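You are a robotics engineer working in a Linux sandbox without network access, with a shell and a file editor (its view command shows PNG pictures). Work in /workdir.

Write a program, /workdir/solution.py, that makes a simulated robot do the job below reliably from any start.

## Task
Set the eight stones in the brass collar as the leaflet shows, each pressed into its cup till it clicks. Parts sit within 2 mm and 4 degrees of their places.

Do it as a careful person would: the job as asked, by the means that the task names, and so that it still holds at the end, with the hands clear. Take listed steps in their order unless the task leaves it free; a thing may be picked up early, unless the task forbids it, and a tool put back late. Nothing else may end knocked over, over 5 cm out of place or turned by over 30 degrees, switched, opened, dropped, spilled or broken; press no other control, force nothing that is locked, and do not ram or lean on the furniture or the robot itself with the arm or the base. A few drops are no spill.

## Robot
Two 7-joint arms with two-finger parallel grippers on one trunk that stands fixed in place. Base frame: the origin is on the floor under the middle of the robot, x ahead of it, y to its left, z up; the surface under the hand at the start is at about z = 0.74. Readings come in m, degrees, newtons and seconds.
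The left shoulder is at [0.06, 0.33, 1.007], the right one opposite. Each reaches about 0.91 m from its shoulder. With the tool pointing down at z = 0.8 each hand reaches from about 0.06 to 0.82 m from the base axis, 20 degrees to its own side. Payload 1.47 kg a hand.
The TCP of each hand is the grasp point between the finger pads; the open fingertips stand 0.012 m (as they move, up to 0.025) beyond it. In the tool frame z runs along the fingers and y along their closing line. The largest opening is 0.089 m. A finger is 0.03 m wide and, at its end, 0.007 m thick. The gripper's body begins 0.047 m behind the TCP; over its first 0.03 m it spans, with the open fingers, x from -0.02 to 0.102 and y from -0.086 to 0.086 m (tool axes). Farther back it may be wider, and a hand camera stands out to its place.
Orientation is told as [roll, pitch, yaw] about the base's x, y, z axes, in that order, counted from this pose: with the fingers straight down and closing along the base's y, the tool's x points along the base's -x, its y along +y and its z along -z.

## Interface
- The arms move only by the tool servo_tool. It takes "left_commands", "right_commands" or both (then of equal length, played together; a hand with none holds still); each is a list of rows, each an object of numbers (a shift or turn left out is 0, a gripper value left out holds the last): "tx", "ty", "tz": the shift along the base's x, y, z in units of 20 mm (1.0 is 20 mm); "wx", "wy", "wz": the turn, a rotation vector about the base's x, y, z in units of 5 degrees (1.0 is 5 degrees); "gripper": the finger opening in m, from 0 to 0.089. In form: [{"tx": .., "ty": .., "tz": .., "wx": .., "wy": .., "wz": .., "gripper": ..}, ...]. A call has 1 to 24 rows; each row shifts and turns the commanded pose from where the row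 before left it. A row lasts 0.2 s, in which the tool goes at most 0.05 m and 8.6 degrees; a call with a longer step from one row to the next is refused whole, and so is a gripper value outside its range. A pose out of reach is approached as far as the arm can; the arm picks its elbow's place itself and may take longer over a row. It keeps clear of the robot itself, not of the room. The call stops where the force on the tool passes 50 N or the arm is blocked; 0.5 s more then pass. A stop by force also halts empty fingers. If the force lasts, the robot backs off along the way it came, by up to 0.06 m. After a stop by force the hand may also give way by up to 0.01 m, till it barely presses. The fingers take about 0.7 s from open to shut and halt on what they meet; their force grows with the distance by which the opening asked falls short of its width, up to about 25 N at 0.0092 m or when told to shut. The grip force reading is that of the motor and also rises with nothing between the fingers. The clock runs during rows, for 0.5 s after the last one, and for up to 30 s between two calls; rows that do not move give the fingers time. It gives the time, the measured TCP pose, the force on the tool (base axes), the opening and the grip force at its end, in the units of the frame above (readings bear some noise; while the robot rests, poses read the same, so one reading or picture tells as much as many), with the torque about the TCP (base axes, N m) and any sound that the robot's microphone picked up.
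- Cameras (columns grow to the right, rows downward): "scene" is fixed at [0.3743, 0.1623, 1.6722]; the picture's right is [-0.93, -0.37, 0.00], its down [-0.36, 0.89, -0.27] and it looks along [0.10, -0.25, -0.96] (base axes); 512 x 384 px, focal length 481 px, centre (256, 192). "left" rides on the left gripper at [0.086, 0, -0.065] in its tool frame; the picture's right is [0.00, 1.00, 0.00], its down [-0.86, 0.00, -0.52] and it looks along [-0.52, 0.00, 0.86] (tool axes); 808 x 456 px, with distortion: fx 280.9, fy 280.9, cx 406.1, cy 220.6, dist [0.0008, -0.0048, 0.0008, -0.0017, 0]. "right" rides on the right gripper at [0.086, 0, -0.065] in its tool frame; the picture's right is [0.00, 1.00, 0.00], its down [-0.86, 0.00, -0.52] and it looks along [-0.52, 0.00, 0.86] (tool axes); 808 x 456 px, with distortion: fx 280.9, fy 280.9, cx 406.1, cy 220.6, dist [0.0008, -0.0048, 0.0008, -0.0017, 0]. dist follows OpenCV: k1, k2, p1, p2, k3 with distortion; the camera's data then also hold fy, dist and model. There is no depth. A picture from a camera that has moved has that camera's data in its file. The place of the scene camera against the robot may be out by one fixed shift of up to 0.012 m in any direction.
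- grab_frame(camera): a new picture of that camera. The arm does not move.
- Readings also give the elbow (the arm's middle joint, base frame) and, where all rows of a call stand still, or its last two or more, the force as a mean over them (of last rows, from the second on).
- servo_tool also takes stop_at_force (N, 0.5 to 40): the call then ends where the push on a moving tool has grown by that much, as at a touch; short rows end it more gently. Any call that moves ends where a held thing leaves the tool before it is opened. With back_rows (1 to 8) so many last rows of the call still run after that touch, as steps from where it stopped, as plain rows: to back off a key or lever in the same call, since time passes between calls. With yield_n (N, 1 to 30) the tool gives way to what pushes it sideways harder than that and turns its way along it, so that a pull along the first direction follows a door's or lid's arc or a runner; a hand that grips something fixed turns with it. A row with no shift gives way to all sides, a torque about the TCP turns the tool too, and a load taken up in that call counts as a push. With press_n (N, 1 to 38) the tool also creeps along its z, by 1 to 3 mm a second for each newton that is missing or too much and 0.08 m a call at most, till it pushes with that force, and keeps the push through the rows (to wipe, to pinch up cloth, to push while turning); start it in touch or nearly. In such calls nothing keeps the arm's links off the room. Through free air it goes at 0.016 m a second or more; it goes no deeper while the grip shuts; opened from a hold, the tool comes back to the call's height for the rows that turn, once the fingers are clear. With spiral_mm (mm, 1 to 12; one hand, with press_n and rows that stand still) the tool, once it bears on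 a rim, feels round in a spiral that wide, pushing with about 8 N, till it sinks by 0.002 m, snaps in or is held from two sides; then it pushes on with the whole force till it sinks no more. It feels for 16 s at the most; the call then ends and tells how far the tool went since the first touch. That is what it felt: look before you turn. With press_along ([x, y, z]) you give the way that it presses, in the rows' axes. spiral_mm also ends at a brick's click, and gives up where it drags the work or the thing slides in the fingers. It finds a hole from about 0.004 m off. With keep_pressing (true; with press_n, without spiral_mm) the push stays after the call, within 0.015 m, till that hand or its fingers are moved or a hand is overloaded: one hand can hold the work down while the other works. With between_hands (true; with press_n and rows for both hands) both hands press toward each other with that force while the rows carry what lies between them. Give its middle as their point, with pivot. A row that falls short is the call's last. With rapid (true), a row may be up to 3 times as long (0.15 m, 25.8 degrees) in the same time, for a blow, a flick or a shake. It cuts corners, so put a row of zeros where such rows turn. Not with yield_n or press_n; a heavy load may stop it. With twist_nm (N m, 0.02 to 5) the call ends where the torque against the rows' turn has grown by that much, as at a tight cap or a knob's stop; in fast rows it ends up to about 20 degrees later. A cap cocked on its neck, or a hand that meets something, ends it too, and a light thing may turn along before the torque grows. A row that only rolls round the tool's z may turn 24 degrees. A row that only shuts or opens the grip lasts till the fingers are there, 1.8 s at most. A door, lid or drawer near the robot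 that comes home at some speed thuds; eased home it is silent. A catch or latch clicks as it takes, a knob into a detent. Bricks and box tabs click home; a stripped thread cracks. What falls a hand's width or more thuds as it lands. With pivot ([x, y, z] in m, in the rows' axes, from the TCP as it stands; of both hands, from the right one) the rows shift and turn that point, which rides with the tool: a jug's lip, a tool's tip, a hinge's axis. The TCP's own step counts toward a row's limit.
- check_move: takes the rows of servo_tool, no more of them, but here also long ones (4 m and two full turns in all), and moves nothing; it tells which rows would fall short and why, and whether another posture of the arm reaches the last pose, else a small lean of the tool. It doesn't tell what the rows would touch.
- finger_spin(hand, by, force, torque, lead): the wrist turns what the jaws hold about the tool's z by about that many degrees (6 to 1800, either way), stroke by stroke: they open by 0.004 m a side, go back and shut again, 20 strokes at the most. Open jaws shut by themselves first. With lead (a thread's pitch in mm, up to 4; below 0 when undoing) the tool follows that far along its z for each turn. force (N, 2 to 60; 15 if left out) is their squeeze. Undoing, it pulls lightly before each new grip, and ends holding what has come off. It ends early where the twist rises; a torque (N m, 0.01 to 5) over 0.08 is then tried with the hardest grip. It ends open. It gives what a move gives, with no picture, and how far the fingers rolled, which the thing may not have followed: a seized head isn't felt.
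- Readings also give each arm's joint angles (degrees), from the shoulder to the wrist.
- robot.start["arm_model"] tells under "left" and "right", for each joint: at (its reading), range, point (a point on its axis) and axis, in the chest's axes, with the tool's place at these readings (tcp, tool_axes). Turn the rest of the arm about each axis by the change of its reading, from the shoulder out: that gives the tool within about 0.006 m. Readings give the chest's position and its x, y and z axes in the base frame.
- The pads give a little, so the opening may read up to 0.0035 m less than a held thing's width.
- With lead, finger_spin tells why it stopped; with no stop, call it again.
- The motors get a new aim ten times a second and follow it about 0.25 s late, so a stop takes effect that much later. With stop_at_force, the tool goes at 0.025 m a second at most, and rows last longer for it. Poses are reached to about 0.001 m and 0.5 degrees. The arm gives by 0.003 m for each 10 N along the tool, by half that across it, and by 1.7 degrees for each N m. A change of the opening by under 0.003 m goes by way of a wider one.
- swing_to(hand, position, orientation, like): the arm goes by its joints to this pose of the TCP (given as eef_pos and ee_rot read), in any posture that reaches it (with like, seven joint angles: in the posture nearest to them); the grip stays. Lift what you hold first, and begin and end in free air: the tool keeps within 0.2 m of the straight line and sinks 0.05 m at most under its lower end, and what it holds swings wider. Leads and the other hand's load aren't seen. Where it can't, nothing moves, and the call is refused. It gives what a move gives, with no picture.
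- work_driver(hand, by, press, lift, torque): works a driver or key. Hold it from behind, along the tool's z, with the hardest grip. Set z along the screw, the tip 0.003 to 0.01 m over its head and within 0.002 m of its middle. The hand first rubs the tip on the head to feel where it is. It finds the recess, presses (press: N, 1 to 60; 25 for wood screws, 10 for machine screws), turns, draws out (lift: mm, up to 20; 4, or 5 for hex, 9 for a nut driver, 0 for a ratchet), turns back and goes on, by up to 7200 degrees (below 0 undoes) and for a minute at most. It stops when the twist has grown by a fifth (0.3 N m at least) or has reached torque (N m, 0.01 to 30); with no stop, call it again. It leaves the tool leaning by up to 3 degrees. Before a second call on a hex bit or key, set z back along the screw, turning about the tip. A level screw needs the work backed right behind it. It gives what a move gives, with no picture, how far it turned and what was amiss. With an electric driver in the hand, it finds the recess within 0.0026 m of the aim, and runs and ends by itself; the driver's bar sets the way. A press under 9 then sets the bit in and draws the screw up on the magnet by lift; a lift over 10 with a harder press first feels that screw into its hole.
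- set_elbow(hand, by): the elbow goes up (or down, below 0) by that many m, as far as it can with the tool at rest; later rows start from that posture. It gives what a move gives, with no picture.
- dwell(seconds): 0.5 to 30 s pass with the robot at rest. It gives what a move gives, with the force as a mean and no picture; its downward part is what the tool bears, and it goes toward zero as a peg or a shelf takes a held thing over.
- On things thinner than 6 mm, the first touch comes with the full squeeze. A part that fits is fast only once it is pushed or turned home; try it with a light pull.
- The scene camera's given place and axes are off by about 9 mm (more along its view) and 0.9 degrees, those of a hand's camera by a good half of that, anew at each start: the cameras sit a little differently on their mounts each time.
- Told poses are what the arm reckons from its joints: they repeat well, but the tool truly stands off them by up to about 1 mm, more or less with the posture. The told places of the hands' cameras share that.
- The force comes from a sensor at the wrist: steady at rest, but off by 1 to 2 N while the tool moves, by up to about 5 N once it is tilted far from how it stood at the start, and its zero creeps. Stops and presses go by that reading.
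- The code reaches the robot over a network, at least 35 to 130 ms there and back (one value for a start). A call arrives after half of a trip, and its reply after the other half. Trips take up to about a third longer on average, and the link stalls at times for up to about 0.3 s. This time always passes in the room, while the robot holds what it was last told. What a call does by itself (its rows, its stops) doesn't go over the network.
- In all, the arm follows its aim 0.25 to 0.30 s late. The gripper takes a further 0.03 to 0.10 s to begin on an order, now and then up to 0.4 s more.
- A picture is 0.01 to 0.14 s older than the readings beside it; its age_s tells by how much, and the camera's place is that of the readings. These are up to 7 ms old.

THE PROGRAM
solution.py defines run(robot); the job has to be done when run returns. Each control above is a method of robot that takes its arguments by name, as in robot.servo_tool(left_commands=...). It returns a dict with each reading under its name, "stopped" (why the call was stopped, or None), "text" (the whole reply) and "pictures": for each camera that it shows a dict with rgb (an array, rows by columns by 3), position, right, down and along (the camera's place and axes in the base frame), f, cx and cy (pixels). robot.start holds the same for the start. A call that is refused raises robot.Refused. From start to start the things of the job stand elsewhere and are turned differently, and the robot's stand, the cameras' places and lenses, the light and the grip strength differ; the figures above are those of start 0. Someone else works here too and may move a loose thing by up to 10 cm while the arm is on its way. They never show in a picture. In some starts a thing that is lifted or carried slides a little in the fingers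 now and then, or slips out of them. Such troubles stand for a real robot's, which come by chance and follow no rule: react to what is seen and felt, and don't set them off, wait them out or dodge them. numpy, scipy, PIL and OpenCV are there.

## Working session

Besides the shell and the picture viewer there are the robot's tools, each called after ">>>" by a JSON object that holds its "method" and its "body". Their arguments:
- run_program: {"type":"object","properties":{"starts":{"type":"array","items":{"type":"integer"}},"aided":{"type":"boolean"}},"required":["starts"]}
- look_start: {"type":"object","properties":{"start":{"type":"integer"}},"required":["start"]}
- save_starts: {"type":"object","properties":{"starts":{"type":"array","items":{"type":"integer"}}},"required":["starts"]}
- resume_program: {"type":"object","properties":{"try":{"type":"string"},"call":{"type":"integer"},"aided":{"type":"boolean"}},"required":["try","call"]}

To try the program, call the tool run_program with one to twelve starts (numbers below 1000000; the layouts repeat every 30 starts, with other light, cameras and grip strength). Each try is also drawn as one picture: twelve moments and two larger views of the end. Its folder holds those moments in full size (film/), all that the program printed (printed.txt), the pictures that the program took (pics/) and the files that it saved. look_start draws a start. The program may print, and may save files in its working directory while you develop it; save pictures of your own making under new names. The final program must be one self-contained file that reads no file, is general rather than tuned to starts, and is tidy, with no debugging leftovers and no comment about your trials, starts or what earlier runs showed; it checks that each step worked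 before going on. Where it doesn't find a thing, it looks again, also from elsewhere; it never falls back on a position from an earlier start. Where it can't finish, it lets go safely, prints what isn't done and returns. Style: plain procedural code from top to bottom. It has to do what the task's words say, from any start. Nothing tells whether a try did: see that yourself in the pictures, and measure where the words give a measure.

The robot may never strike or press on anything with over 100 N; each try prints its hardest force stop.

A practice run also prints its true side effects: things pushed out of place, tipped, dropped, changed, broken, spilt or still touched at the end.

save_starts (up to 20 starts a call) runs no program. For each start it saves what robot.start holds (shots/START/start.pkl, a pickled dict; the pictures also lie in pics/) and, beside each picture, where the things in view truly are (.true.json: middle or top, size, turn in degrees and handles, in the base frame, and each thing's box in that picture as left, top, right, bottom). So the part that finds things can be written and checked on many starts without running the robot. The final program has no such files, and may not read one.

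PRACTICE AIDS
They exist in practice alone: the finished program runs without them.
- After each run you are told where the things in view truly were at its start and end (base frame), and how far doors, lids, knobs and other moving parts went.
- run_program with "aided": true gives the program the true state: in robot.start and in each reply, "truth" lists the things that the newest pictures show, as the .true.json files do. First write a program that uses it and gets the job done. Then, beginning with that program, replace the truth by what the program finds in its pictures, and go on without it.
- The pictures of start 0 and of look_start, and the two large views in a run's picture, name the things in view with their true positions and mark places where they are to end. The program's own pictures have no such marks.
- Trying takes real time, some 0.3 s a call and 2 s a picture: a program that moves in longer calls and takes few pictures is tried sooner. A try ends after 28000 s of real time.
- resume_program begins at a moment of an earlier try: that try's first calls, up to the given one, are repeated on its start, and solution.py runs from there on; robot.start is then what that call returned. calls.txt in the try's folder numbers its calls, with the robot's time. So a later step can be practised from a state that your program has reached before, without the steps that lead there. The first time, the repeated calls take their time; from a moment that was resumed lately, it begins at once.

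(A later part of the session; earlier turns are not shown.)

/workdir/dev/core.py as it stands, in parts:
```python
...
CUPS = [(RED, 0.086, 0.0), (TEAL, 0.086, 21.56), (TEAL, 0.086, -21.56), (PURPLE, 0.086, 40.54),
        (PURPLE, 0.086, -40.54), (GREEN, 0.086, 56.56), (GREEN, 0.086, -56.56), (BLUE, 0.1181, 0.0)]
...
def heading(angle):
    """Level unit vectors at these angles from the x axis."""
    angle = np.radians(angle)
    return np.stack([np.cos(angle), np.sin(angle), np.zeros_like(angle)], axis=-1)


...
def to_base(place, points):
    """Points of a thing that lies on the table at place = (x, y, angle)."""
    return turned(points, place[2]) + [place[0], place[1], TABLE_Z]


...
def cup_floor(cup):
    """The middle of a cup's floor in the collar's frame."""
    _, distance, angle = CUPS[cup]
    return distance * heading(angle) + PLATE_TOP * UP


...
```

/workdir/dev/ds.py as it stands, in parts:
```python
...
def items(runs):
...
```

```bash
cd /workdir/dev; cat > ver.py <<'EOF'
from core import *
import sys
def check(D):
    for s,(c,pts) in D.items():
        P=np.array(pts,float).reshape(8,2)/1000
        def errs(place):
            cups=[to_base(place,cup_floor(i))[:2] for i in range(8)]
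            idx=[min((i for i in range(8) if CUPS[i][0]==CUPS[k][0]),key=lambda i:np.linalg.norm(cups[i]-P[k])) for k in range(8)]
            return idx,np.array([np.linalg.norm(cups[i]-p) for i,p in zip(idx,P)])*1000
        place=np.r_[np.array(c[:2])/1000-.034*heading(c[2]-90.)[:2],c[2]-90.]
        idx,e=errs(place);print(s,'all cups' if sorted(idx)==list(range(8)) else idx,'worst mm',e.max().round(1),end=' | ')
if __name__=='__main__': check({
100:((580,2,-6),[575,-50,607,-47,544,-40,632,-35,521,-23,508,-4,650,-19,571,-82]),
101:((570,-14,0),[570,-66,601,-60,538,-60,514,-45,626,-45,498,-27,641,-27,570,-98]),
102:((600,15,-124),[558,44,580,67,545,15,543,-14,606,79,630,82,549,-37,531,62]),
103:((485,18,0),[485,-34,517,-28,454,-28,429,-13,541,-14,414,5,557,4,485,-66]),
104:((583,46,80),[634,37,633,70,623,7,623,96,604,-14,608,115,584,-27,666,32]),
105:((506,115,-167),[495,165,465,152,527,167,554,158,445,133,433,112,573,144,487,197]),
106:((514,-7,-73),[464,-22,461,10,479,-50,500,-70,468,38,481,58,522,-80,434,-31]),
107:((652,-1,76),[702,-13,704,19,689,-43,669,-63,695,46,682,65,648,-74,733,-21]),
108:((457,173,-150),[432,218,407,197,462,229,490,228,393,172,389,149,513,220,416,246]),
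109:((346,-81,-19),[329,-130,361,-134,302,-114,389,-129,283,-92,274,-70,410,-117,319,-160]),
110:((502,89,-110),[453,107,470,134,448,75,453,47,492,152,514,161,465,26,423,118]),
113:((665,91,179),[666,143,634,137,697,136,610,123,721,121,594,105,737,103,666,175])})
EOF
python3 ver.py; echo; ls ../runs/027_start100/film | tr '\n' ' '; cat mont.py; rm -f a.png; python3 - <<'EOF'
import glob,os,cv2,numpy as np
ims=[]
for R in sorted(glob.glob('../runs/027_*')):
    p=sorted(glob.glob(R+'/pics/*.png'),key=lambda p:int(os.path.basename(p).split('_')[0]))[-1]
    im=cv2.resize(cv2.imread(p)[0:330,170:640],None,fx=.75,fy=.75,interpolation=cv2.INTER_AREA);cv2.putText(im,R[-3:],(4,18),0,.6,(255,255,255),2);ims.append(im)
cv2.imwrite('a.png',np.vstack([np.hstack(ims[i:i+4]) for i in range(0,12,4)]))
EOF
```

```text
100 all cups worst mm 0.8 | 101 all cups worst mm 0.9 | 102 all cups worst mm 1.1 | 103 all cups worst mm 0.9 | 104 all cups worst mm 1.2 | 105 all cups worst mm 1.0 | 106 all cups worst mm 0.8 | 107 all cups worst mm 1.0 | 108 all cups worst mm 1.1 | 109 all cups worst mm 0.9 | 110 all cups worst mm 0.6 | 113 all cups worst mm 0.8 | 
00_0s.png 01_25s.png 02_50s.png 03_77s.png 04_100s.png 05_128s.png 06_160s.png 07_200s.png 08_251s.png 09_329s.png 10_407s.png 11_492s.png import sys,cv2,numpy as np
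def mont(ims,cols,out):
    h=max(i.shape[0] for i in ims);w=max(i.shape[1] for i in ims)
    ims=[cv2.copyMakeBorder(i,0,h-i.shape[0],0,w-i.shape[1],0) for i in ims]
    while len(ims)%cols: ims.append(ims[0]*0)
    cv2.imwrite(out,np.vstack([np.hstack(ims[i:i+cols]) for i in range(0,len(ims),cols)]))
if __name__=='__main__':
    mont([cv2.imread(f) for f in sys.argv[3:]],int(sys.argv[2]),sys.argv[1])
```

View /workdir/dev/a.png

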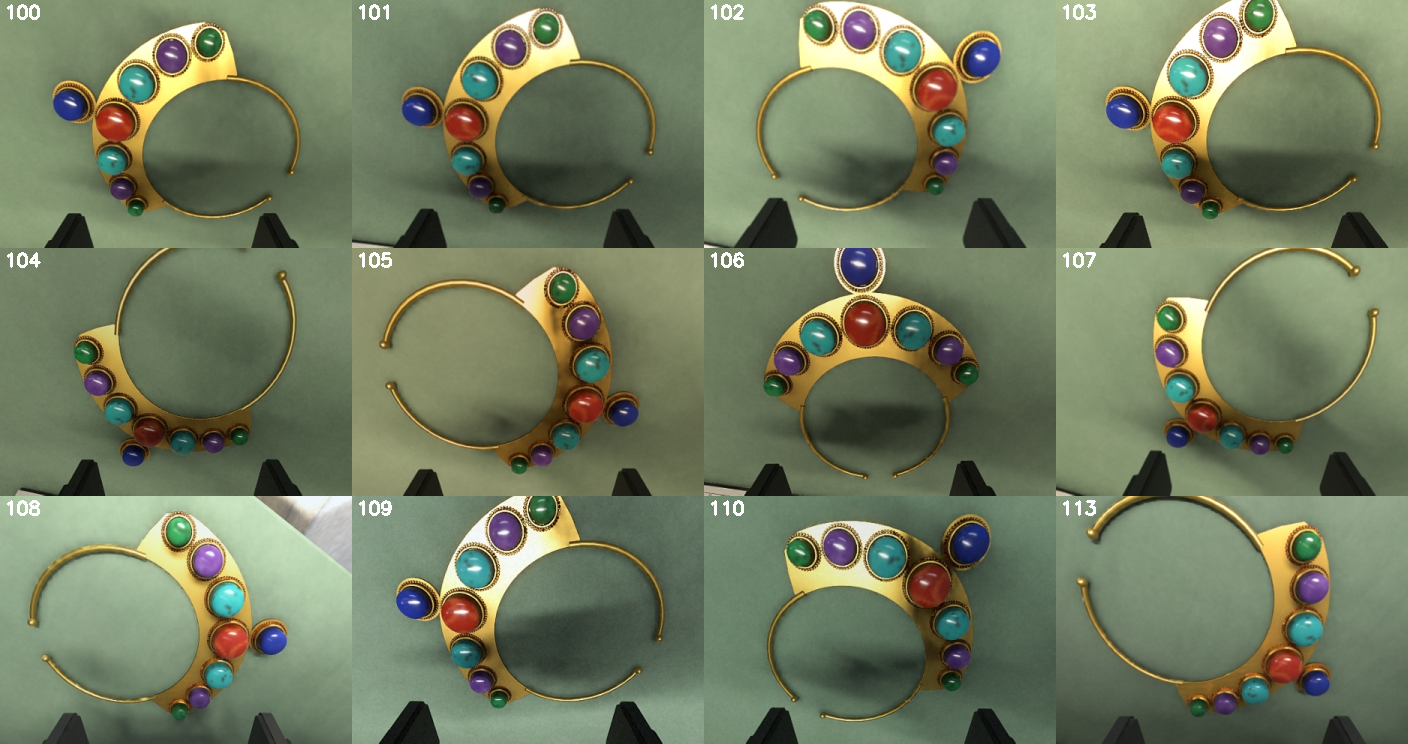

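>>> {"method": "run_program", "body": {"starts": [111,112,114,115,116,117,118,119,120]}}

```text
start 111: the program ran to its end; ended at 485 s after 407 calls; force stops 0; side effects: none; picture: runs/028_start111/film.png
truly, at the start (base frame, m): brass collar middle [0.412, -0.018, 0.743], turned 54.0 degrees; red carnelian stone middle [0.586, -0.161, 0.748], turned 144.0 degrees; teal turquoise stone middle [0.627, 0.138, 0.747], turned -58.0 degrees; teal turquoise stone middle [0.392, -0.259, 0.747], turned -91.0 degrees; purple amethyst stone middle [0.348, -0.181, 0.747], turned -64.0 degrees; purple amethyst stone middle [0.65, 0.221, 0.747], turned -20.0 degrees; green malachite stone middle [0.62, 0.291, 0.746], turned 64.0 degrees; green malachite stone middle [0.596, -0.209, 0.746], turned 87.0 degrees; blue lapis stone middle [0.361, 0.165, 0.747], turned 40.0 degrees; leaflet middle [0.824, 0.063, 0.873], turned -84.0 degrees
truly, at the end (base frame, m): brass collar middle [0.412, -0.018, 0.743], turned 54.0 degrees; red carnelian stone middle [0.454, -0.048, 0.75], turned 159.0 degrees; teal turquoise stone middle [0.43, -0.07, 0.749], turned -65.0 degrees; teal turquoise stone middle [0.468, -0.019, 0.749], turned -137.0 degrees; purple amethyst stone middle [0.47, 0.009, 0.749], turned -94.0 degrees; purple amethyst stone middle [0.404, -0.081, 0.749], turned -25.0 degrees; green malachite stone middle [0.38, -0.083, 0.749], turned -1.0 degrees; green malachite stone middle [0.465, 0.032, 0.749], turned 90.0 degrees; blue lapis stone middle [0.48, -0.067, 0.749], turned 16.0 degrees
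A purple stone went in without a click; looking again.
A green stone slipped out of the fingers; looking again.
All eight stones have clicked into their cups.

start 112: the program ran to its end; ended at 456 s after 365 calls; force stops 0; side effects: none; picture: runs/028_start112/film.png
truly, at the start (base frame, m): brass collar middle [0.38, -0.003, 0.743], turned -26.0 degrees; red carnelian stone middle [0.42, -0.197, 0.748], turned 113.0 degrees; teal turquoise stone middle [0.342, 0.232, 0.747], turned 164.0 degrees; teal turquoise stone middle [0.418, -0.345, 0.747], turned -130.0 degrees; purple amethyst stone middle [0.529, -0.249, 0.747], turned 155.0 degrees; purple amethyst stone middle [0.491, 0.215, 0.747], turned 106.0 degrees; green malachite stone middle [0.364, 0.167, 0.746], turned 76.0 degrees; green malachite stone middle [0.529, 0.059, 0.746], turned -44.0 degrees; blue lapis stone middle [0.677, 0.27, 0.747], turned 77.0 degrees; leaflet middle [0.688, -0.048, 0.873], turned -88.0 degrees
truly, at the end (base frame, m): brass collar middle [0.381, -0.003, 0.743], turned -26.0 degrees; red carnelian stone middle [0.359, -0.049, 0.75], turned 132.0 degrees; teal turquoise stone middle [0.39, -0.057, 0.749], turned 158.0 degrees; teal turquoise stone middle [0.333, -0.03, 0.749], turned -95.0 degrees; purple amethyst stone middle [0.318, -0.006, 0.749], turned 129.0 degrees; purple amethyst stone middle [0.418, -0.055, 0.749], turned 59.0 degrees; green malachite stone middle [0.44, -0.046, 0.749], turned 60.0 degrees; green malachite stone middle [0.311, 0.017, 0.749], turned -84.0 degrees; blue lapis stone middle [0.345, -0.078, 0.749], turned 106.0 degrees; leaflet middle [0.688, -0.048, 0.873], turned -88.0 degrees
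All eight stones have clicked into their cups.

start 114: the program ran to its end; ended at 398 s after 349 calls; force stops 0; side effects: none; picture: runs/028_start114/film.png
truly, at the start (base frame, m): brass collar middle [0.373, 0.03, 0.743], turned -174.0 degrees; red carnelian stone middle [0.4, -0.262, 0.748], turned 137.0 degrees; teal turquoise stone middle [0.474, -0.156, 0.747], turned -176.0 degrees; teal turquoise stone middle [0.422, -0.325, 0.747], turned -15.0 degrees; purple amethyst stone middle [0.591, -0.285, 0.747], turned -99.0 degrees; purple amethyst stone middle [0.442, 0.312, 0.747], turned 106.0 degrees; green malachite stone middle [0.582, 0.12, 0.746], turned -35.0 degrees; green malachite stone middle [0.379, -0.117, 0.746], turned 11.0 degrees; blue lapis stone middle [0.517, 0.071, 0.747], turned -178.0 degrees; leaflet middle [0.733, 0.071, 0.873], turned -90.0 degrees; chipped bead middle [0.45, -0.52, 0.758], turned -90.0 degrees; bead board middle [0.45, -0.57, 0.75], turned -90.0 degrees; ring mandrel middle [0.85, -0.35, 0.826], turned -90.0 degrees
truly, at the end (base frame, m): brass collar middle [0.374, 0.033, 0.743], turned -174.0 degrees; red carnelian stone middle [0.369, 0.085, 0.75], turned 175.0 degrees; teal turquoise stone middle [0.338, 0.076, 0.749], turned -123.0 degrees; teal turquoise stone middle [0.401, 0.082, 0.749], turned 41.0 degrees; purple amethyst stone middle [0.427, 0.069, 0.749], turned -60.0 degrees; purple amethyst stone middle [0.315, 0.059, 0.749], turned 77.0 degrees; green malachite stone middle [0.444, 0.053, 0.749], turned 59.0 degrees; green malachite stone middle [0.301, 0.039, 0.749], turned 24.0 degrees; blue lapis stone middle [0.366, 0.116, 0.749], turned -132.0 degrees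; leaflet middle [0.733, 0.071, 0.873], turned -90.0 degrees
All eight stones have clicked into their cups.

start 115: the program ran to its end; ended at 462 s after 379 calls; force stops 0; side effects: none; picture: runs/028_start115/film.png
truly, at the start (base frame, m): brass collar middle [0.47, -0.002, 0.743], turned 79.0 degrees; red carnelian stone middle [0.635, -0.129, 0.748], turned -174.0 degrees; teal turquoise stone middle [0.438, 0.177, 0.747], turned -41.0 degrees; teal turquoise stone middle [0.681, -0.122, 0.747], turned 111.0 degrees; purple amethyst stone middle [0.388, -0.255, 0.747], turned -75.0 degrees; purple amethyst stone middle [0.63, -0.058, 0.747], turned 26.0 degrees; green malachite stone middle [0.603, 0.153, 0.746], turned -173.0 degrees; green malachite stone middle [0.636, 0.0, 0.746], turned 11.0 degrees; blue lapis stone middle [0.603, 0.238, 0.747], turned 89.0 degrees
truly, at the end (base frame, m): brass collar middle [0.471, -0.001, 0.743], turned 79.0 degrees; red carnelian stone middle [0.522, -0.011, 0.75], turned -180.0 degrees; teal turquoise stone middle [0.51, -0.041, 0.749], turned -32.0 degrees; teal turquoise stone middle [0.522, 0.021, 0.749], turned 69.0 degrees; purple amethyst stone middle [0.512, 0.048, 0.749], turned -82.0 degrees; purple amethyst stone middle [0.491, -0.062, 0.749], turned -57.0 degrees; green malachite stone middle [0.47, -0.074, 0.749], turned 160.0 degrees; green malachite stone middle [0.498, 0.067, 0.749], turned 21.0 degrees; blue lapis stone middle [0.553, -0.017, 0.749], turned 27.0 degrees
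A green stone went in without a click; looking again.
All eight stones have clicked into their cups.

start 116: the program ran to its end; ended at 457 s after 387 calls; force stops 0; side effects: none; picture: runs/028_start116/film.png
truly, at the start (base frame, m): brass collar middle [0.562, 0.106, 0.743], turned -97.0 degrees; red carnelian stone middle [0.655, -0.074, 0.748], turned -15.0 degrees; teal turquoise stone middle [0.43, 0.351, 0.747], turned 122.0 degrees; teal turquoise stone middle [0.497, -0.089, 0.747], turned 17.0 degrees; purple amethyst stone middle [0.453, -0.254, 0.747], turned 22.0 degrees; purple amethyst stone middle [0.64, 0.39, 0.747], turned 100.0 degrees; green malachite stone middle [0.524, 0.238, 0.746], turned -168.0 degrees; green malachite stone middle [0.422, -0.022, 0.746], turned -75.0 degrees; blue lapis stone middle [0.589, 0.341, 0.747], turned 26.0 degrees
truly, at the end (base frame, m): brass collar middle [0.562, 0.107, 0.743], turned -97.0 degrees; red carnelian stone middle [0.511, 0.114, 0.75], turned 5.0 degrees; teal turquoise stone middle [0.521, 0.144, 0.749], turned 120.0 degrees; teal turquoise stone middle [0.513, 0.082, 0.749], turned -17.0 degrees; purple amethyst stone middle [0.525, 0.056, 0.749], turned 17.0 degrees; purple amethyst stone middle [0.539, 0.167, 0.749], turned 121.0 degrees; green malachite stone middle [0.558, 0.18, 0.749], turned -174.0 degrees; green malachite stone middle [0.54, 0.038, 0.749], turned 7.0 degrees; blue lapis stone middle [0.479, 0.118, 0.749], turned -45.0 degrees; chipped bead middle [0.55, -0.47, 0.758], turned -90.0 degrees
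A purple stone slipped out of the fingers; looking again.
All eight stones have clicked into their cups.

start 117: the program ran to its end; ended at 417 s after 360 calls; force stops 0; side effects: none; picture: runs/028_start117/film.png
truly, at the start (base frame, m): brass collar middle [0.6, -0.095, 0.743], turned -141.0 degrees; red carnelian stone middle [0.569, -0.273, 0.748], turned 116.0 degrees; teal turquoise stone middle [0.542, 0.336, 0.747], turned -139.0 degrees; teal turquoise stone middle [0.426, -0.071, 0.747], turned -167.0 degrees; purple amethyst stone middle [0.417, -0.158, 0.747], turned -165.0 degrees; purple amethyst stone middle [0.41, 0.106, 0.747], turned -81.0 degrees; green malachite stone middle [0.462, 0.291, 0.746], turned -179.0 degrees; green malachite stone middle [0.417, -0.245, 0.746], turned -38.0 degrees; blue lapis stone middle [0.526, 0.278, 0.747], turned -77.0 degrees; leaflet middle [0.859, -0.002, 0.873], turned -85.0 degrees
truly, at the end (base frame, m): brass collar middle [0.601, -0.096, 0.743], turned -141.0 degrees; red carnelian stone middle [0.569, -0.055, 0.75], turned 134.0 degrees; teal turquoise stone middle [0.597, -0.04, 0.749], turned -174.0 degrees; teal turquoise stone middle [0.548, -0.08, 0.749], turned 107.0 degrees; purple amethyst stone middle [0.538, -0.106, 0.749], turned 132.0 degrees; purple amethyst stone middle [0.625, -0.036, 0.749], turned -108.0 degrees; green malachite stone middle [0.649, -0.04, 0.749], turned 134.0 degrees; green malachite stone middle [0.537, -0.13, 0.749], turned -46.0 degrees; blue lapis stone middle [0.549, -0.03, 0.749], turned -20.0 degrees
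All eight stones have clicked into their cups.

start 118: the program ran to its end; ended at 478 s after 409 calls; force stops 0; side effects: none; picture: runs/028_start118/film.png
truly, at the start (base frame, m): brass collar middle [0.554, 0.059, 0.743], turned 151.0 degrees; red carnelian stone middle [0.538, -0.155, 0.748], turned 41.0 degrees; teal turquoise stone middle [0.654, 0.294, 0.747], turned -29.0 degrees; teal turquoise stone middle [0.488, -0.199, 0.747], turned -59.0 degrees; purple amethyst stone middle [0.601, -0.203, 0.747], turned -150.0 degrees; purple amethyst stone middle [0.523, 0.284, 0.747], turned 45.0 degrees; green malachite stone middle [0.621, 0.238, 0.746], turned -56.0 degrees; green malachite stone middle [0.363, 0.021, 0.746], turned -12.0 degrees; blue lapis stone middle [0.502, 0.228, 0.747], turned 81.0 degrees
truly, at the end (base frame, m): brass collar middle [0.556, 0.058, 0.743], turned 152.0 degrees; red carnelian stone middle [0.581, 0.103, 0.75], turned 58.0 degrees; teal turquoise stone middle [0.55, 0.113, 0.749], turned 18.0 degrees; teal turquoise stone middle [0.606, 0.083, 0.749], turned -44.0 degrees; purple amethyst stone middle [0.522, 0.112, 0.749], turned -131.0 degrees; purple amethyst stone middle [0.62, 0.059, 0.749], turned 97.0 degrees; green malachite stone middle [0.499, 0.104, 0.749], turned -74.0 degrees; green malachite stone middle [0.626, 0.035, 0.749], turned -43.0 degrees; blue lapis stone middle [0.596, 0.132, 0.749], turned 82.0 degrees; chipped bead middle [0.5, -0.47, 0.758], turned -90.0 degrees
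A purple stone was not picked up; looking again.
All eight stones have clicked into their cups.

start 119: the program ran to its end; ended at 418 s after 365 calls; force stops 0; side effects: none; picture: runs/028_start119/film.png
truly, at the start (base frame, m): brass collar middle [0.385, 0.03, 0.743], turned -100.0 degrees; red carnelian stone middle [0.624, -0.206, 0.748], turned -151.0 degrees; teal turquoise stone middle [0.521, 0.193, 0.747], turned -170.0 degrees; teal turquoise stone middle [0.383, -0.123, 0.747], turned -89.0 degrees; purple amethyst stone middle [0.422, -0.204, 0.747], turned 89.0 degrees; purple amethyst stone middle [0.46, 0.215, 0.747], turned -54.0 degrees; green malachite stone middle [0.42, 0.275, 0.746], turned 176.0 degrees; green malachite stone middle [0.602, -0.069, 0.746], turned 86.0 degrees; blue lapis stone middle [0.339, 0.206, 0.747], turned 124.0 degrees; leaflet middle [0.778, 0.054, 0.873], turned -86.0 degrees
truly, at the end (base frame, m): brass collar middle [0.383, 0.03, 0.743], turned -100.0 degrees; red carnelian stone middle [0.332, 0.039, 0.75], turned -138.0 degrees; teal turquoise stone middle [0.344, 0.069, 0.749], turned -167.0 degrees; teal turquoise stone middle [0.333, 0.007, 0.749], turned -131.0 degrees; purple amethyst stone middle [0.343, -0.019, 0.749], turned 71.0 degrees; purple amethyst stone middle [0.363, 0.091, 0.749], turned -58.0 degrees; green malachite stone middle [0.383, 0.103, 0.749], turned 150.0 degrees; green malachite stone middle [0.358, -0.038, 0.749], turned 96.0 degrees; blue lapis stone middle [0.301, 0.045, 0.749], turned 77.0 degrees; chipped bead middle [0.45, -0.47, 0.758], turned -90.0 degrees
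All eight stones have clicked into their cups.

start 120: the program ran to its end; ended at 418 s after 351 calls; force stops 0; side effects: none; picture: runs/028_start120/film.png
truly, at the start (base frame, m): brass collar middle [0.459, -0.058, 0.743], turned 140.0 degrees; red carnelian stone middle [0.656, -0.179, 0.748], turned -137.0 degrees; teal turquoise stone middle [0.639, -0.01, 0.747], turned -60.0 degrees; teal turquoise stone middle [0.479, -0.248, 0.747], turned 101.0 degrees; purple amethyst stone middle [0.424, -0.216, 0.747], turned -45.0 degrees; purple amethyst stone middle [0.58, 0.259, 0.747], turned -20.0 degrees; green malachite stone middle [0.595, 0.163, 0.746], turned -41.0 degrees; green malachite stone middle [0.352, 0.154, 0.746], turned -17.0 degrees; blue lapis stone middle [0.664, 0.063, 0.747], turned -114.0 degrees
truly, at the end (base frame, m): brass collar middle [0.46, -0.059, 0.743], turned 140.0 degrees; red carnelian stone middle [0.493, -0.02, 0.75], turned -145.0 degrees; teal turquoise stone middle [0.466, -0.004, 0.749], turned -50.0 degrees; teal turquoise stone middle [0.514, -0.045, 0.749], turned 107.0 degrees; purple amethyst stone middle [0.523, -0.072, 0.749], turned -63.0 degrees; purple amethyst stone middle [0.438, 0.001, 0.749], turned -89.0 degrees; green malachite stone middle [0.523, -0.095, 0.749], turned -27.0 degrees; green malachite stone middle [0.414, -0.002, 0.749], turned -29.0 degrees; blue lapis stone middle [0.514, 0.005, 0.749], turned -114.0 degrees
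All eight stones have clicked into their cups.
```

>>> {"method": "run_program", "body": {"starts": [121,122,123,124,125,126,127,128,129]}}

```text
start 121: the program ran to its end; ended at 557 s after 459 calls; force stops 0; side effects: none; picture: runs/029_start121/film.png
truly, at the start (base frame, m): brass collar middle [0.618, 0.08, 0.743], turned 87.0 degrees; red carnelian stone middle [0.731, -0.062, 0.748], turned 89.0 degrees; teal turquoise stone middle [0.781, 0.223, 0.747], turned 3.0 degrees; teal turquoise stone middle [0.527, -0.106, 0.747], turned 24.0 degrees; purple amethyst stone middle [0.731, -0.292, 0.747], turned -18.0 degrees; purple amethyst stone middle [0.538, 0.239, 0.747], turned -13.0 degrees; green malachite stone middle [0.463, 0.11, 0.746], turned -167.0 degrees; green malachite stone middle [0.532, -0.151, 0.746], turned 154.0 degrees; blue lapis stone middle [0.647, 0.239, 0.747], turned -115.0 degrees
truly, at the end (base frame, m): brass collar middle [0.62, 0.08, 0.743], turned 87.0 degrees; red carnelian stone middle [0.671, 0.077, 0.75], turned 108.0 degrees; teal turquoise stone middle [0.667, 0.109, 0.749], turned -72.0 degrees; teal turquoise stone middle [0.664, 0.046, 0.749], turned 24.0 degrees; purple amethyst stone middle [0.653, 0.134, 0.749], turned 86.0 degrees; purple amethyst stone middle [0.648, 0.022, 0.749], turned -18.0 degrees; green malachite stone middle [0.629, 0.007, 0.749], turned -167.0 degrees; green malachite stone middle [0.636, 0.15, 0.749], turned 51.0 degrees; blue lapis stone middle [0.703, 0.075, 0.749], turned -170.0 degrees
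All eight stones have clicked into their cups.

start 122: the program ran to its end; ended at 587 s after 475 calls; force stops 0; side effects: none; picture: runs/029_start122/film.png
truly, at the start (base frame, m): brass collar middle [0.585, -0.03, 0.743], turned 175.0 degrees; red carnelian stone middle [0.422, -0.054, 0.748], turned 120.0 degrees; teal turquoise stone middle [0.577, 0.276, 0.747], turned -96.0 degrees; teal turquoise stone middle [0.416, 0.015, 0.747], turned -109.0 degrees; purple amethyst stone middle [0.73, -0.151, 0.747], turned 135.0 degrees; purple amethyst stone middle [0.551, 0.234, 0.747], turned 133.0 degrees; green malachite stone middle [0.478, 0.256, 0.746], turned -88.0 degrees; green malachite stone middle [0.528, -0.235, 0.746], turned -159.0 degrees; blue lapis stone middle [0.405, 0.132, 0.747], turned -55.0 degrees
truly, at the end (base frame, m): brass collar middle [0.586, -0.03, 0.743], turned 175.0 degrees; red carnelian stone middle [0.59, 0.022, 0.75], turned 120.0 degrees; teal turquoise stone middle [0.559, 0.019, 0.749], turned -146.0 degrees; teal turquoise stone middle [0.621, 0.013, 0.749], turned 180.0 degrees; purple amethyst stone middle [0.644, -0.004, 0.749], turned 171.0 degrees; purple amethyst stone middle [0.533, 0.006, 0.749], turned 101.0 degrees; green malachite stone middle [0.658, -0.023, 0.749], turned -27.0 degrees; green malachite stone middle [0.516, -0.01, 0.749], turned 129.0 degrees; blue lapis stone middle [0.593, 0.054, 0.749], turned -20.0 degrees
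A green stone slipped out of the fingers; looking again.
A green stone went in without a click; looking again.
All eight stones have clicked into their cups.

start 123: the program ran to its end; ended at 440 s after 364 calls; force stops 0; side effects: none; picture: runs/029_start123/film.png
truly, at the start (base frame, m): brass collar middle [0.443, -0.069, 0.743], turned -151.0 degrees; red carnelian stone middle [0.331, -0.4, 0.748], turned 39.0 degrees; teal turquoise stone middle [0.695, 0.294, 0.747], turned 34.0 degrees; teal turquoise stone middle [0.528, -0.256, 0.747], turned 165.0 degrees; purple amethyst stone middle [0.603, -0.118, 0.747], turned -79.0 degrees; purple amethyst stone middle [0.463, 0.119, 0.747], turned -19.0 degrees; green malachite stone middle [0.607, -0.05, 0.746], turned 66.0 degrees; green malachite stone middle [0.511, -0.31, 0.746], turned -99.0 degrees; blue lapis stone middle [0.321, 0.096, 0.747], turned -69.0 degrees; leaflet middle [0.752, -0.012, 0.873], turned -95.0 degrees
truly, at the end (base frame, m): brass collar middle [0.443, -0.069, 0.743], turned -151.0 degrees; red carnelian stone middle [0.418, -0.024, 0.75], turned 91.0 degrees; teal turquoise stone middle [0.448, -0.014, 0.749], turned -4.0 degrees; teal turquoise stone middle [0.393, -0.044, 0.749], turned 95.0 degrees; purple amethyst stone middle [0.477, -0.015, 0.749], turned -64.0 degrees; purple amethyst stone middle [0.379, -0.069, 0.749], turned -4.0 degrees; green malachite stone middle [0.374, -0.092, 0.749], turned 114.0 degrees; green malachite stone middle [0.499, -0.023, 0.749], turned -67.0 degrees; blue lapis stone middle [0.403, 0.004, 0.749], turned 14.0 degrees
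All eight stones have clicked into their cups.

start 124: the program ran to its end; ended at 440 s after 362 calls; force stops 0; side effects: none; picture: runs/029_start124/film.png
truly, at the start (base frame, m): brass collar middle [0.407, 0.092, 0.743], turned -97.0 degrees; red carnelian stone middle [0.599, -0.172, 0.748], turned -109.0 degrees; teal turquoise stone middle [0.46, -0.12, 0.747], turned -99.0 degrees; teal turquoise stone middle [0.548, -0.093, 0.747], turned -133.0 degrees; purple amethyst stone middle [0.445, -0.175, 0.747], turned -74.0 degrees; purple amethyst stone middle [0.622, 0.082, 0.747], turned -155.0 degrees; green malachite stone middle [0.579, 0.183, 0.746], turned -90.0 degrees; green malachite stone middle [0.34, -0.051, 0.746], turned -178.0 degrees; blue lapis stone middle [0.618, -0.003, 0.747], turned 148.0 degrees; leaflet middle [0.771, -0.045, 0.873], turned -96.0 degrees
truly, at the end (base frame, m): brass collar middle [0.407, 0.091, 0.743], turned -97.0 degrees; red carnelian stone middle [0.356, 0.098, 0.75], turned -103.0 degrees; teal turquoise stone middle [0.366, 0.129, 0.749], turned -154.0 degrees; teal turquoise stone middle [0.357, 0.066, 0.749], turned -165.0 degrees; purple amethyst stone middle [0.369, 0.04, 0.749], turned -91.0 degrees; purple amethyst stone middle [0.383, 0.151, 0.749], turned -119.0 degrees; green malachite stone middle [0.403, 0.164, 0.749], turned -96.0 degrees; green malachite stone middle [0.385, 0.022, 0.749], turned -86.0 degrees; blue lapis stone middle [0.324, 0.102, 0.749], turned 141.0 degrees
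All eight stones have clicked into their cups.

start 125: the program ran to its end; ended at 428 s after 377 calls; force stops 0; side effects: none; picture: runs/029_start125/film.png
truly, at the start (base frame, m): brass collar middle [0.498, -0.06, 0.743], turned -91.0 degrees; red carnelian stone middle [0.519, -0.21, 0.748], turned 80.0 degrees; teal turquoise stone middle [0.496, 0.059, 0.747], turned -155.0 degrees; teal turquoise stone middle [0.679, -0.158, 0.747], turned -99.0 degrees; purple amethyst stone middle [0.601, -0.209, 0.747], turned 59.0 degrees; purple amethyst stone middle [0.371, 0.248, 0.747], turned 41.0 degrees; green malachite stone middle [0.33, -0.051, 0.746], turned -110.0 degrees; green malachite stone middle [0.717, -0.246, 0.746], turned -42.0 degrees; blue lapis stone middle [0.464, 0.126, 0.747], turned -163.0 degrees; chipped bead middle [0.5, -0.52, 0.758], turned -90.0 degrees; ring mandrel middle [0.9, -0.35, 0.826], turned -90.0 degrees; leaflet middle [0.773, 0.145, 0.873], turned -75.0 degrees; bead board middle [0.5, -0.57, 0.75], turned -90.0 degrees
truly, at the end (base frame, m): brass collar middle [0.499, -0.06, 0.743], turned -91.0 degrees; red carnelian stone middle [0.447, -0.06, 0.75], turned 81.0 degrees; teal turquoise stone middle [0.453, -0.028, 0.749], turned 138.0 degrees; teal turquoise stone middle [0.452, -0.091, 0.749], turned -86.0 degrees; purple amethyst stone middle [0.467, -0.116, 0.749], turned 59.0 degrees; purple amethyst stone middle [0.468, -0.004, 0.749], turned 41.0 degrees; green malachite stone middle [0.486, 0.012, 0.749], turned -92.0 degrees; green malachite stone middle [0.484, -0.132, 0.749], turned -27.0 degrees; blue lapis stone middle [0.415, -0.059, 0.749], turned 160.0 degrees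; leaflet middle [0.773, 0.145, 0.873], turned -75.0 degrees
A red stone was not picked up; looking again.
All eight stones have clicked into their cups.

start 126: the program ran to its end; ended at 467 s after 384 calls; force stops 0; side effects: none; picture: runs/029_start126/film.png
truly, at the start (base frame, m): brass collar middle [0.614, 0.147, 0.743], turned -10.0 degrees; red carnelian stone middle [0.513, -0.147, 0.748], turned -8.0 degrees; teal turquoise stone middle [0.592, 0.336, 0.747], turned 74.0 degrees; teal turquoise stone middle [0.674, -0.079, 0.747], turned 32.0 degrees; purple amethyst stone middle [0.627, -0.105, 0.747], turned -33.0 degrees; purple amethyst stone middle [0.649, 0.388, 0.747], turned 168.0 degrees; green malachite stone middle [0.65, 0.01, 0.746], turned -65.0 degrees; green malachite stone middle [0.577, -0.204, 0.746], turned -16.0 degrees; blue lapis stone middle [0.482, 0.257, 0.747], turned -133.0 degrees; chipped bead middle [0.6, -0.42, 0.758], turned -90.0 degrees
truly, at the end (base frame, m): brass collar middle [0.616, 0.147, 0.743], turned -11.0 degrees; red carnelian stone middle [0.606, 0.096, 0.75], turned 5.0 degrees; teal turquoise stone middle [0.639, 0.096, 0.749], turned 13.0 degrees; teal turquoise stone middle [0.577, 0.108, 0.749], turned 47.0 degrees; purple amethyst stone middle [0.555, 0.126, 0.749], turned -24.0 degrees; purple amethyst stone middle [0.665, 0.106, 0.749], turned 115.0 degrees; green malachite stone middle [0.684, 0.121, 0.749], turned -58.0 degrees; green malachite stone middle [0.543, 0.147, 0.749], turned -15.0 degrees; blue lapis stone middle [0.601, 0.064, 0.749], turned -123.0 degrees; chipped bead middle [0.6, -0.42, 0.758], turned -90.0 degrees
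A teal stone was not picked up; looking again.
All eight stones have clicked into their cups.

start 127: the program ran to its end; ended at 451 s after 357 calls; force stops 0; side effects: none; picture: runs/029_start127/film.png
truly, at the start (base frame, m): brass collar middle [0.612, -0.065, 0.743], turned 178.0 degrees; red carnelian stone middle [0.72, -0.329, 0.748], turned 132.0 degrees; teal turquoise stone middle [0.414, 0.058, 0.747], turned -133.0 degrees; teal turquoise stone middle [0.433, -0.166, 0.747], turned -131.0 degrees; purple amethyst stone middle [0.52, -0.315, 0.747], turned 149.0 degrees; purple amethyst stone middle [0.404, 0.112, 0.747], turned 10.0 degrees; green malachite stone middle [0.65, 0.093, 0.746], turned 147.0 degrees; green malachite stone middle [0.487, -0.157, 0.746], turned 155.0 degrees; blue lapis stone middle [0.477, 0.053, 0.747], turned -140.0 degrees; chipped bead middle [0.55, -0.62, 0.758], turned -90.0 degrees; leaflet middle [0.878, 0.003, 0.873], turned -82.0 degrees
truly, at the end (base frame, m): brass collar middle [0.613, -0.065, 0.743], turned 178.0 degrees; red carnelian stone middle [0.615, -0.014, 0.75], turned 159.0 degrees; teal turquoise stone middle [0.584, -0.019, 0.749], turned -112.0 degrees; teal turquoise stone middle [0.647, -0.021, 0.749], turned -107.0 degrees; purple amethyst stone middle [0.67, -0.037, 0.749], turned -178.0 degrees; purple amethyst stone middle [0.559, -0.032, 0.749], turned 3.0 degrees; green malachite stone middle [0.542, -0.05, 0.749], turned 130.0 degrees; green malachite stone middle [0.686, -0.055, 0.749], turned 133.0 degrees; blue lapis stone middle [0.617, 0.018, 0.749], turned 164.0 degrees
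All eight stones have clicked into their cups.

start 128: the program ran to its end; ended at 453 s after 363 calls; force stops 0; side effects: none; picture: runs/029_start128/film.png
truly, at the start (base frame, m): brass collar middle [0.496, -0.038, 0.743], turned 88.0 degrees; red carnelian stone middle [0.518, -0.295, 0.748], turned 113.0 degrees; teal turquoise stone middle [0.664, 0.202, 0.747], turned 22.0 degrees; teal turquoise stone middle [0.475, -0.196, 0.747], turned -33.0 degrees; purple amethyst stone middle [0.566, -0.173, 0.747], turned -7.0 degrees; purple amethyst stone middle [0.565, 0.11, 0.747], turned 0.0 degrees; green malachite stone middle [0.535, 0.177, 0.746], turned 150.0 degrees; green malachite stone middle [0.686, -0.107, 0.746], turned 93.0 degrees; blue lapis stone middle [0.447, 0.148, 0.747], turned -166.0 degrees
truly, at the end (base frame, m): brass collar middle [0.498, -0.039, 0.743], turned 88.0 degrees; red carnelian stone middle [0.549, -0.04, 0.75], turned 136.0 degrees; teal turquoise stone middle [0.542, -0.071, 0.749], turned 55.0 degrees; teal turquoise stone middle [0.544, -0.008, 0.749], turned -44.0 degrees; purple amethyst stone middle [0.527, -0.095, 0.749], turned -75.0 degrees; purple amethyst stone middle [0.53, 0.016, 0.749], turned 71.0 degrees; green malachite stone middle [0.509, -0.111, 0.749], turned 123.0 degrees; green malachite stone middle [0.513, 0.033, 0.749], turned 83.0 degrees; blue lapis stone middle [0.581, -0.041, 0.749], turned 157.0 degrees
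All eight stones have clicked into their cups.

start 129: the program ran to its end; ended at 477 s after 396 calls; force stops 0; side effects: none; picture: runs/029_start129/film.png
truly, at the start (base frame, m): brass collar middle [0.62, 0.007, 0.743], turned -8.0 degrees; red carnelian stone middle [0.603, -0.167, 0.748], turned -112.0 degrees; teal turquoise stone middle [0.74, 0.399, 0.747], turned -4.0 degrees; teal turquoise stone middle [0.762, 0.029, 0.747], turned 2.0 degrees; purple amethyst stone middle [0.461, 0.054, 0.747], turned 159.0 degrees; purple amethyst stone middle [0.692, 0.269, 0.747], turned -176.0 degrees; green malachite stone middle [0.615, 0.311, 0.746], turned 170.0 degrees; green malachite stone middle [0.491, -0.159, 0.746], turned 67.0 degrees; blue lapis stone middle [0.515, 0.146, 0.747], turned -3.0 degrees
truly, at the end (base frame, m): brass collar middle [0.622, 0.007, 0.743], turned -7.0 degrees; red carnelian stone middle [0.615, -0.044, 0.75], turned -105.0 degrees; teal turquoise stone middle [0.585, -0.034, 0.749], turned 70.0 degrees; teal turquoise stone middle [0.647, -0.042, 0.749], turned 44.0 degrees; purple amethyst stone middle [0.563, -0.016, 0.749], turned 150.0 degrees; purple amethyst stone middle [0.673, -0.031, 0.749], turned 126.0 degrees; green malachite stone middle [0.549, 0.004, 0.749], turned -162.0 degrees; green malachite stone middle [0.692, -0.015, 0.749], turned 0.0 degrees; blue lapis stone middle [0.611, -0.076, 0.749], turned 21.0 degrees; chipped bead middle [0.6, -0.47, 0.758], turned -90.0 degrees
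All eight stones have clicked into their cups.
```

```bash
cd /workdir/dev; python3 - <<'EOF'
from ver import check
check({
111:((412,-18,54),[454,-48,430,-70,468,-19,470,9,404,-81,380,-83,465,32,480,-67]),
112:((381,-3,-26),[359,-49,390,-57,333,-30,318,-6,418,-55,440,-46,311,17,345,-78]),
114:((374,33,-174),[369,85,338,76,401,82,427,69,315,59,444,53,301,39,366,116]),
115:((471,-1,79),[522,-11,510,-41,522,21,512,48,491,-62,470,-74,498,67,553,-17]),
116:((562,107,-97),[511,114,521,144,513,82,525,56,539,167,558,180,540,38,479,118]),
117:((601,-96,-141),[569,-55,597,-40,548,-80,538,-106,625,-36,649,-40,537,-130,549,-30]),
118:((556,58,152),[581,103,550,113,606,83,522,112,620,59,499,104,626,35,596,132]),
119:((383,30,-100),[332,39,344,69,333,7,343,-19,363,91,383,103,358,-38,301,45]),
120:((460,-59,140),[493,-20,466,-4,514,-45,523,-72,438,1,523,-95,414,-2,514,5]),
121:((620,80,87),[671,77,667,109,664,46,653,134,648,22,629,7,636,150,703,75]),
122:((586,-30,175),[590,22,559,19,621,13,644,-4,533,6,658,-23,516,-10,593,54]),
123:((443,-69,-151),[418,-24,448,-14,393,-44,477,-15,379,-69,374,-92,499,-23,403,4]),
124:((407,91,-97),[356,98,366,129,357,66,369,40,383,151,403,164,385,22,324,102]),
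125:((499,-60,-91),[447,-60,453,-28,452,-91,467,-116,468,-4,486,12,484,-132,415,-59]),
126:((616,147,-11),[606,96,639,96,577,108,555,126,665,106,684,121,543,147,601,64]),
127:((613,-65,178),[615,-14,584,-19,647,-21,670,-37,559,-32,542,-50,686,-55,617,18]),
128:((498,-39,88),[549,-40,542,-71,544,-8,527,-95,530,16,509,-111,513,33,581,-41]),
129:((622,7,-7),[615,-44,585,-34,647,-42,563,-16,673,-31,549,4,692,-15,611,-76])})
EOF
echo; cat ../runs/02[789]_*/printed.txt | sed -E 's/^A [a-z]+ stone/A stone/' | sort | uniq -c; md5sum ../solution.py ../runs/02[789]_*/solution.py | cut -c1-32 | uniq -c; rm -f a.png; python3 - <<'EOF'
import glob,os,cv2,numpy as np
ims=[]
for R in sorted(glob.glob('../runs/02[89]_*')):
    p=sorted(glob.glob(R+'/pics/*.png'),key=lambda p:int(os.path.basename(p).split('_')[0]))[-1]
    im=cv2.resize(cv2.imread(p)[0:330,190:620],None,fx=.56,fy=.56,interpolation=cv2.INTER_AREA);cv2.putText(im,R[-3:],(4,18),0,.5,(255,255,255),2);ims.append(im)
cv2.imwrite('a.png',np.vstack([np.hstack(ims[i:i+6]) for i in range(0,18,6)]))
EOF
```

```text
111 all cups worst mm 1.1 | 112 all cups worst mm 1.4 | 114 all cups worst mm 1.2 | 115 all cups worst mm 0.6 | 116 all cups worst mm 1.5 | 117 all cups worst mm 1.1 | 118 all cups worst mm 1.2 | 119 all cups worst mm 1.3 | 120 all cups worst mm 1.1 | 121 all cups worst mm 1.5 | 122 all cups worst mm 0.7 | 123 all cups worst mm 1.0 | 124 all cups worst mm 1.3 | 125 all cups worst mm 0.9 | 126 all cups worst mm 1.1 | 127 all cups worst mm 1.5 | 128 all cups worst mm 1.5 | 129 all cups worst mm 1.6 | 
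      4 A stone slipped out of the fingers; looking again.
      4 A stone was not picked up; looking again.
      4 A stone went in without a click; looking again.
     30 All eight stones have clicked into their cups.
     31 8f3607a74530ff96a430db0f1379052a
```

View /workdir/dev/a.png

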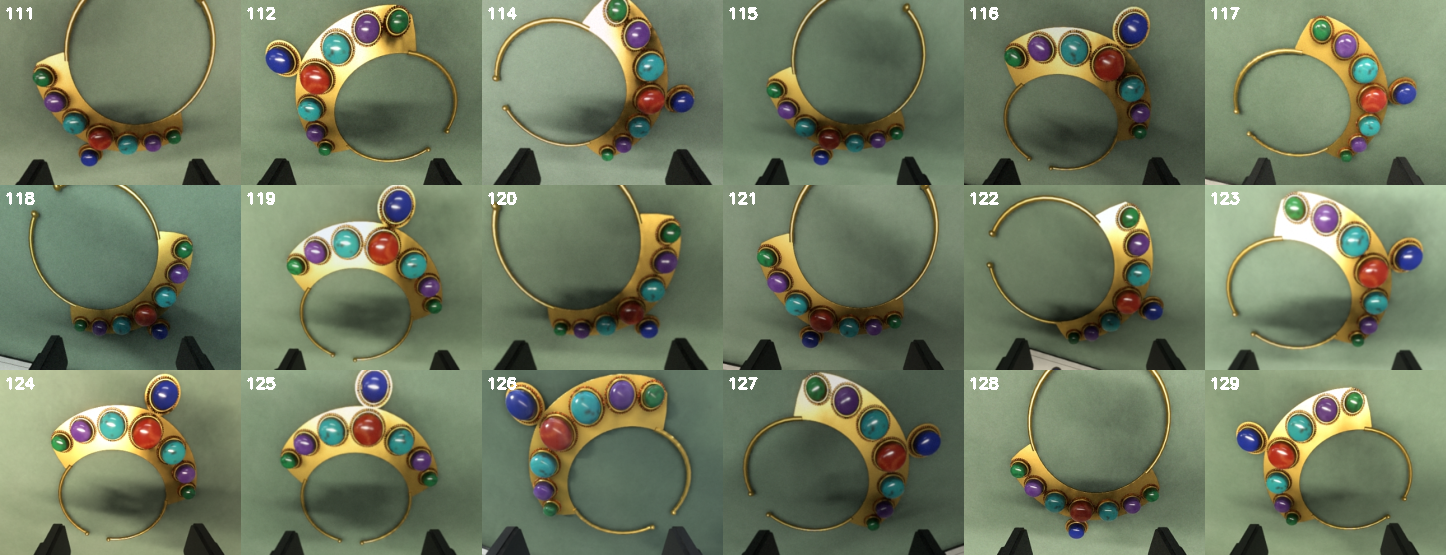

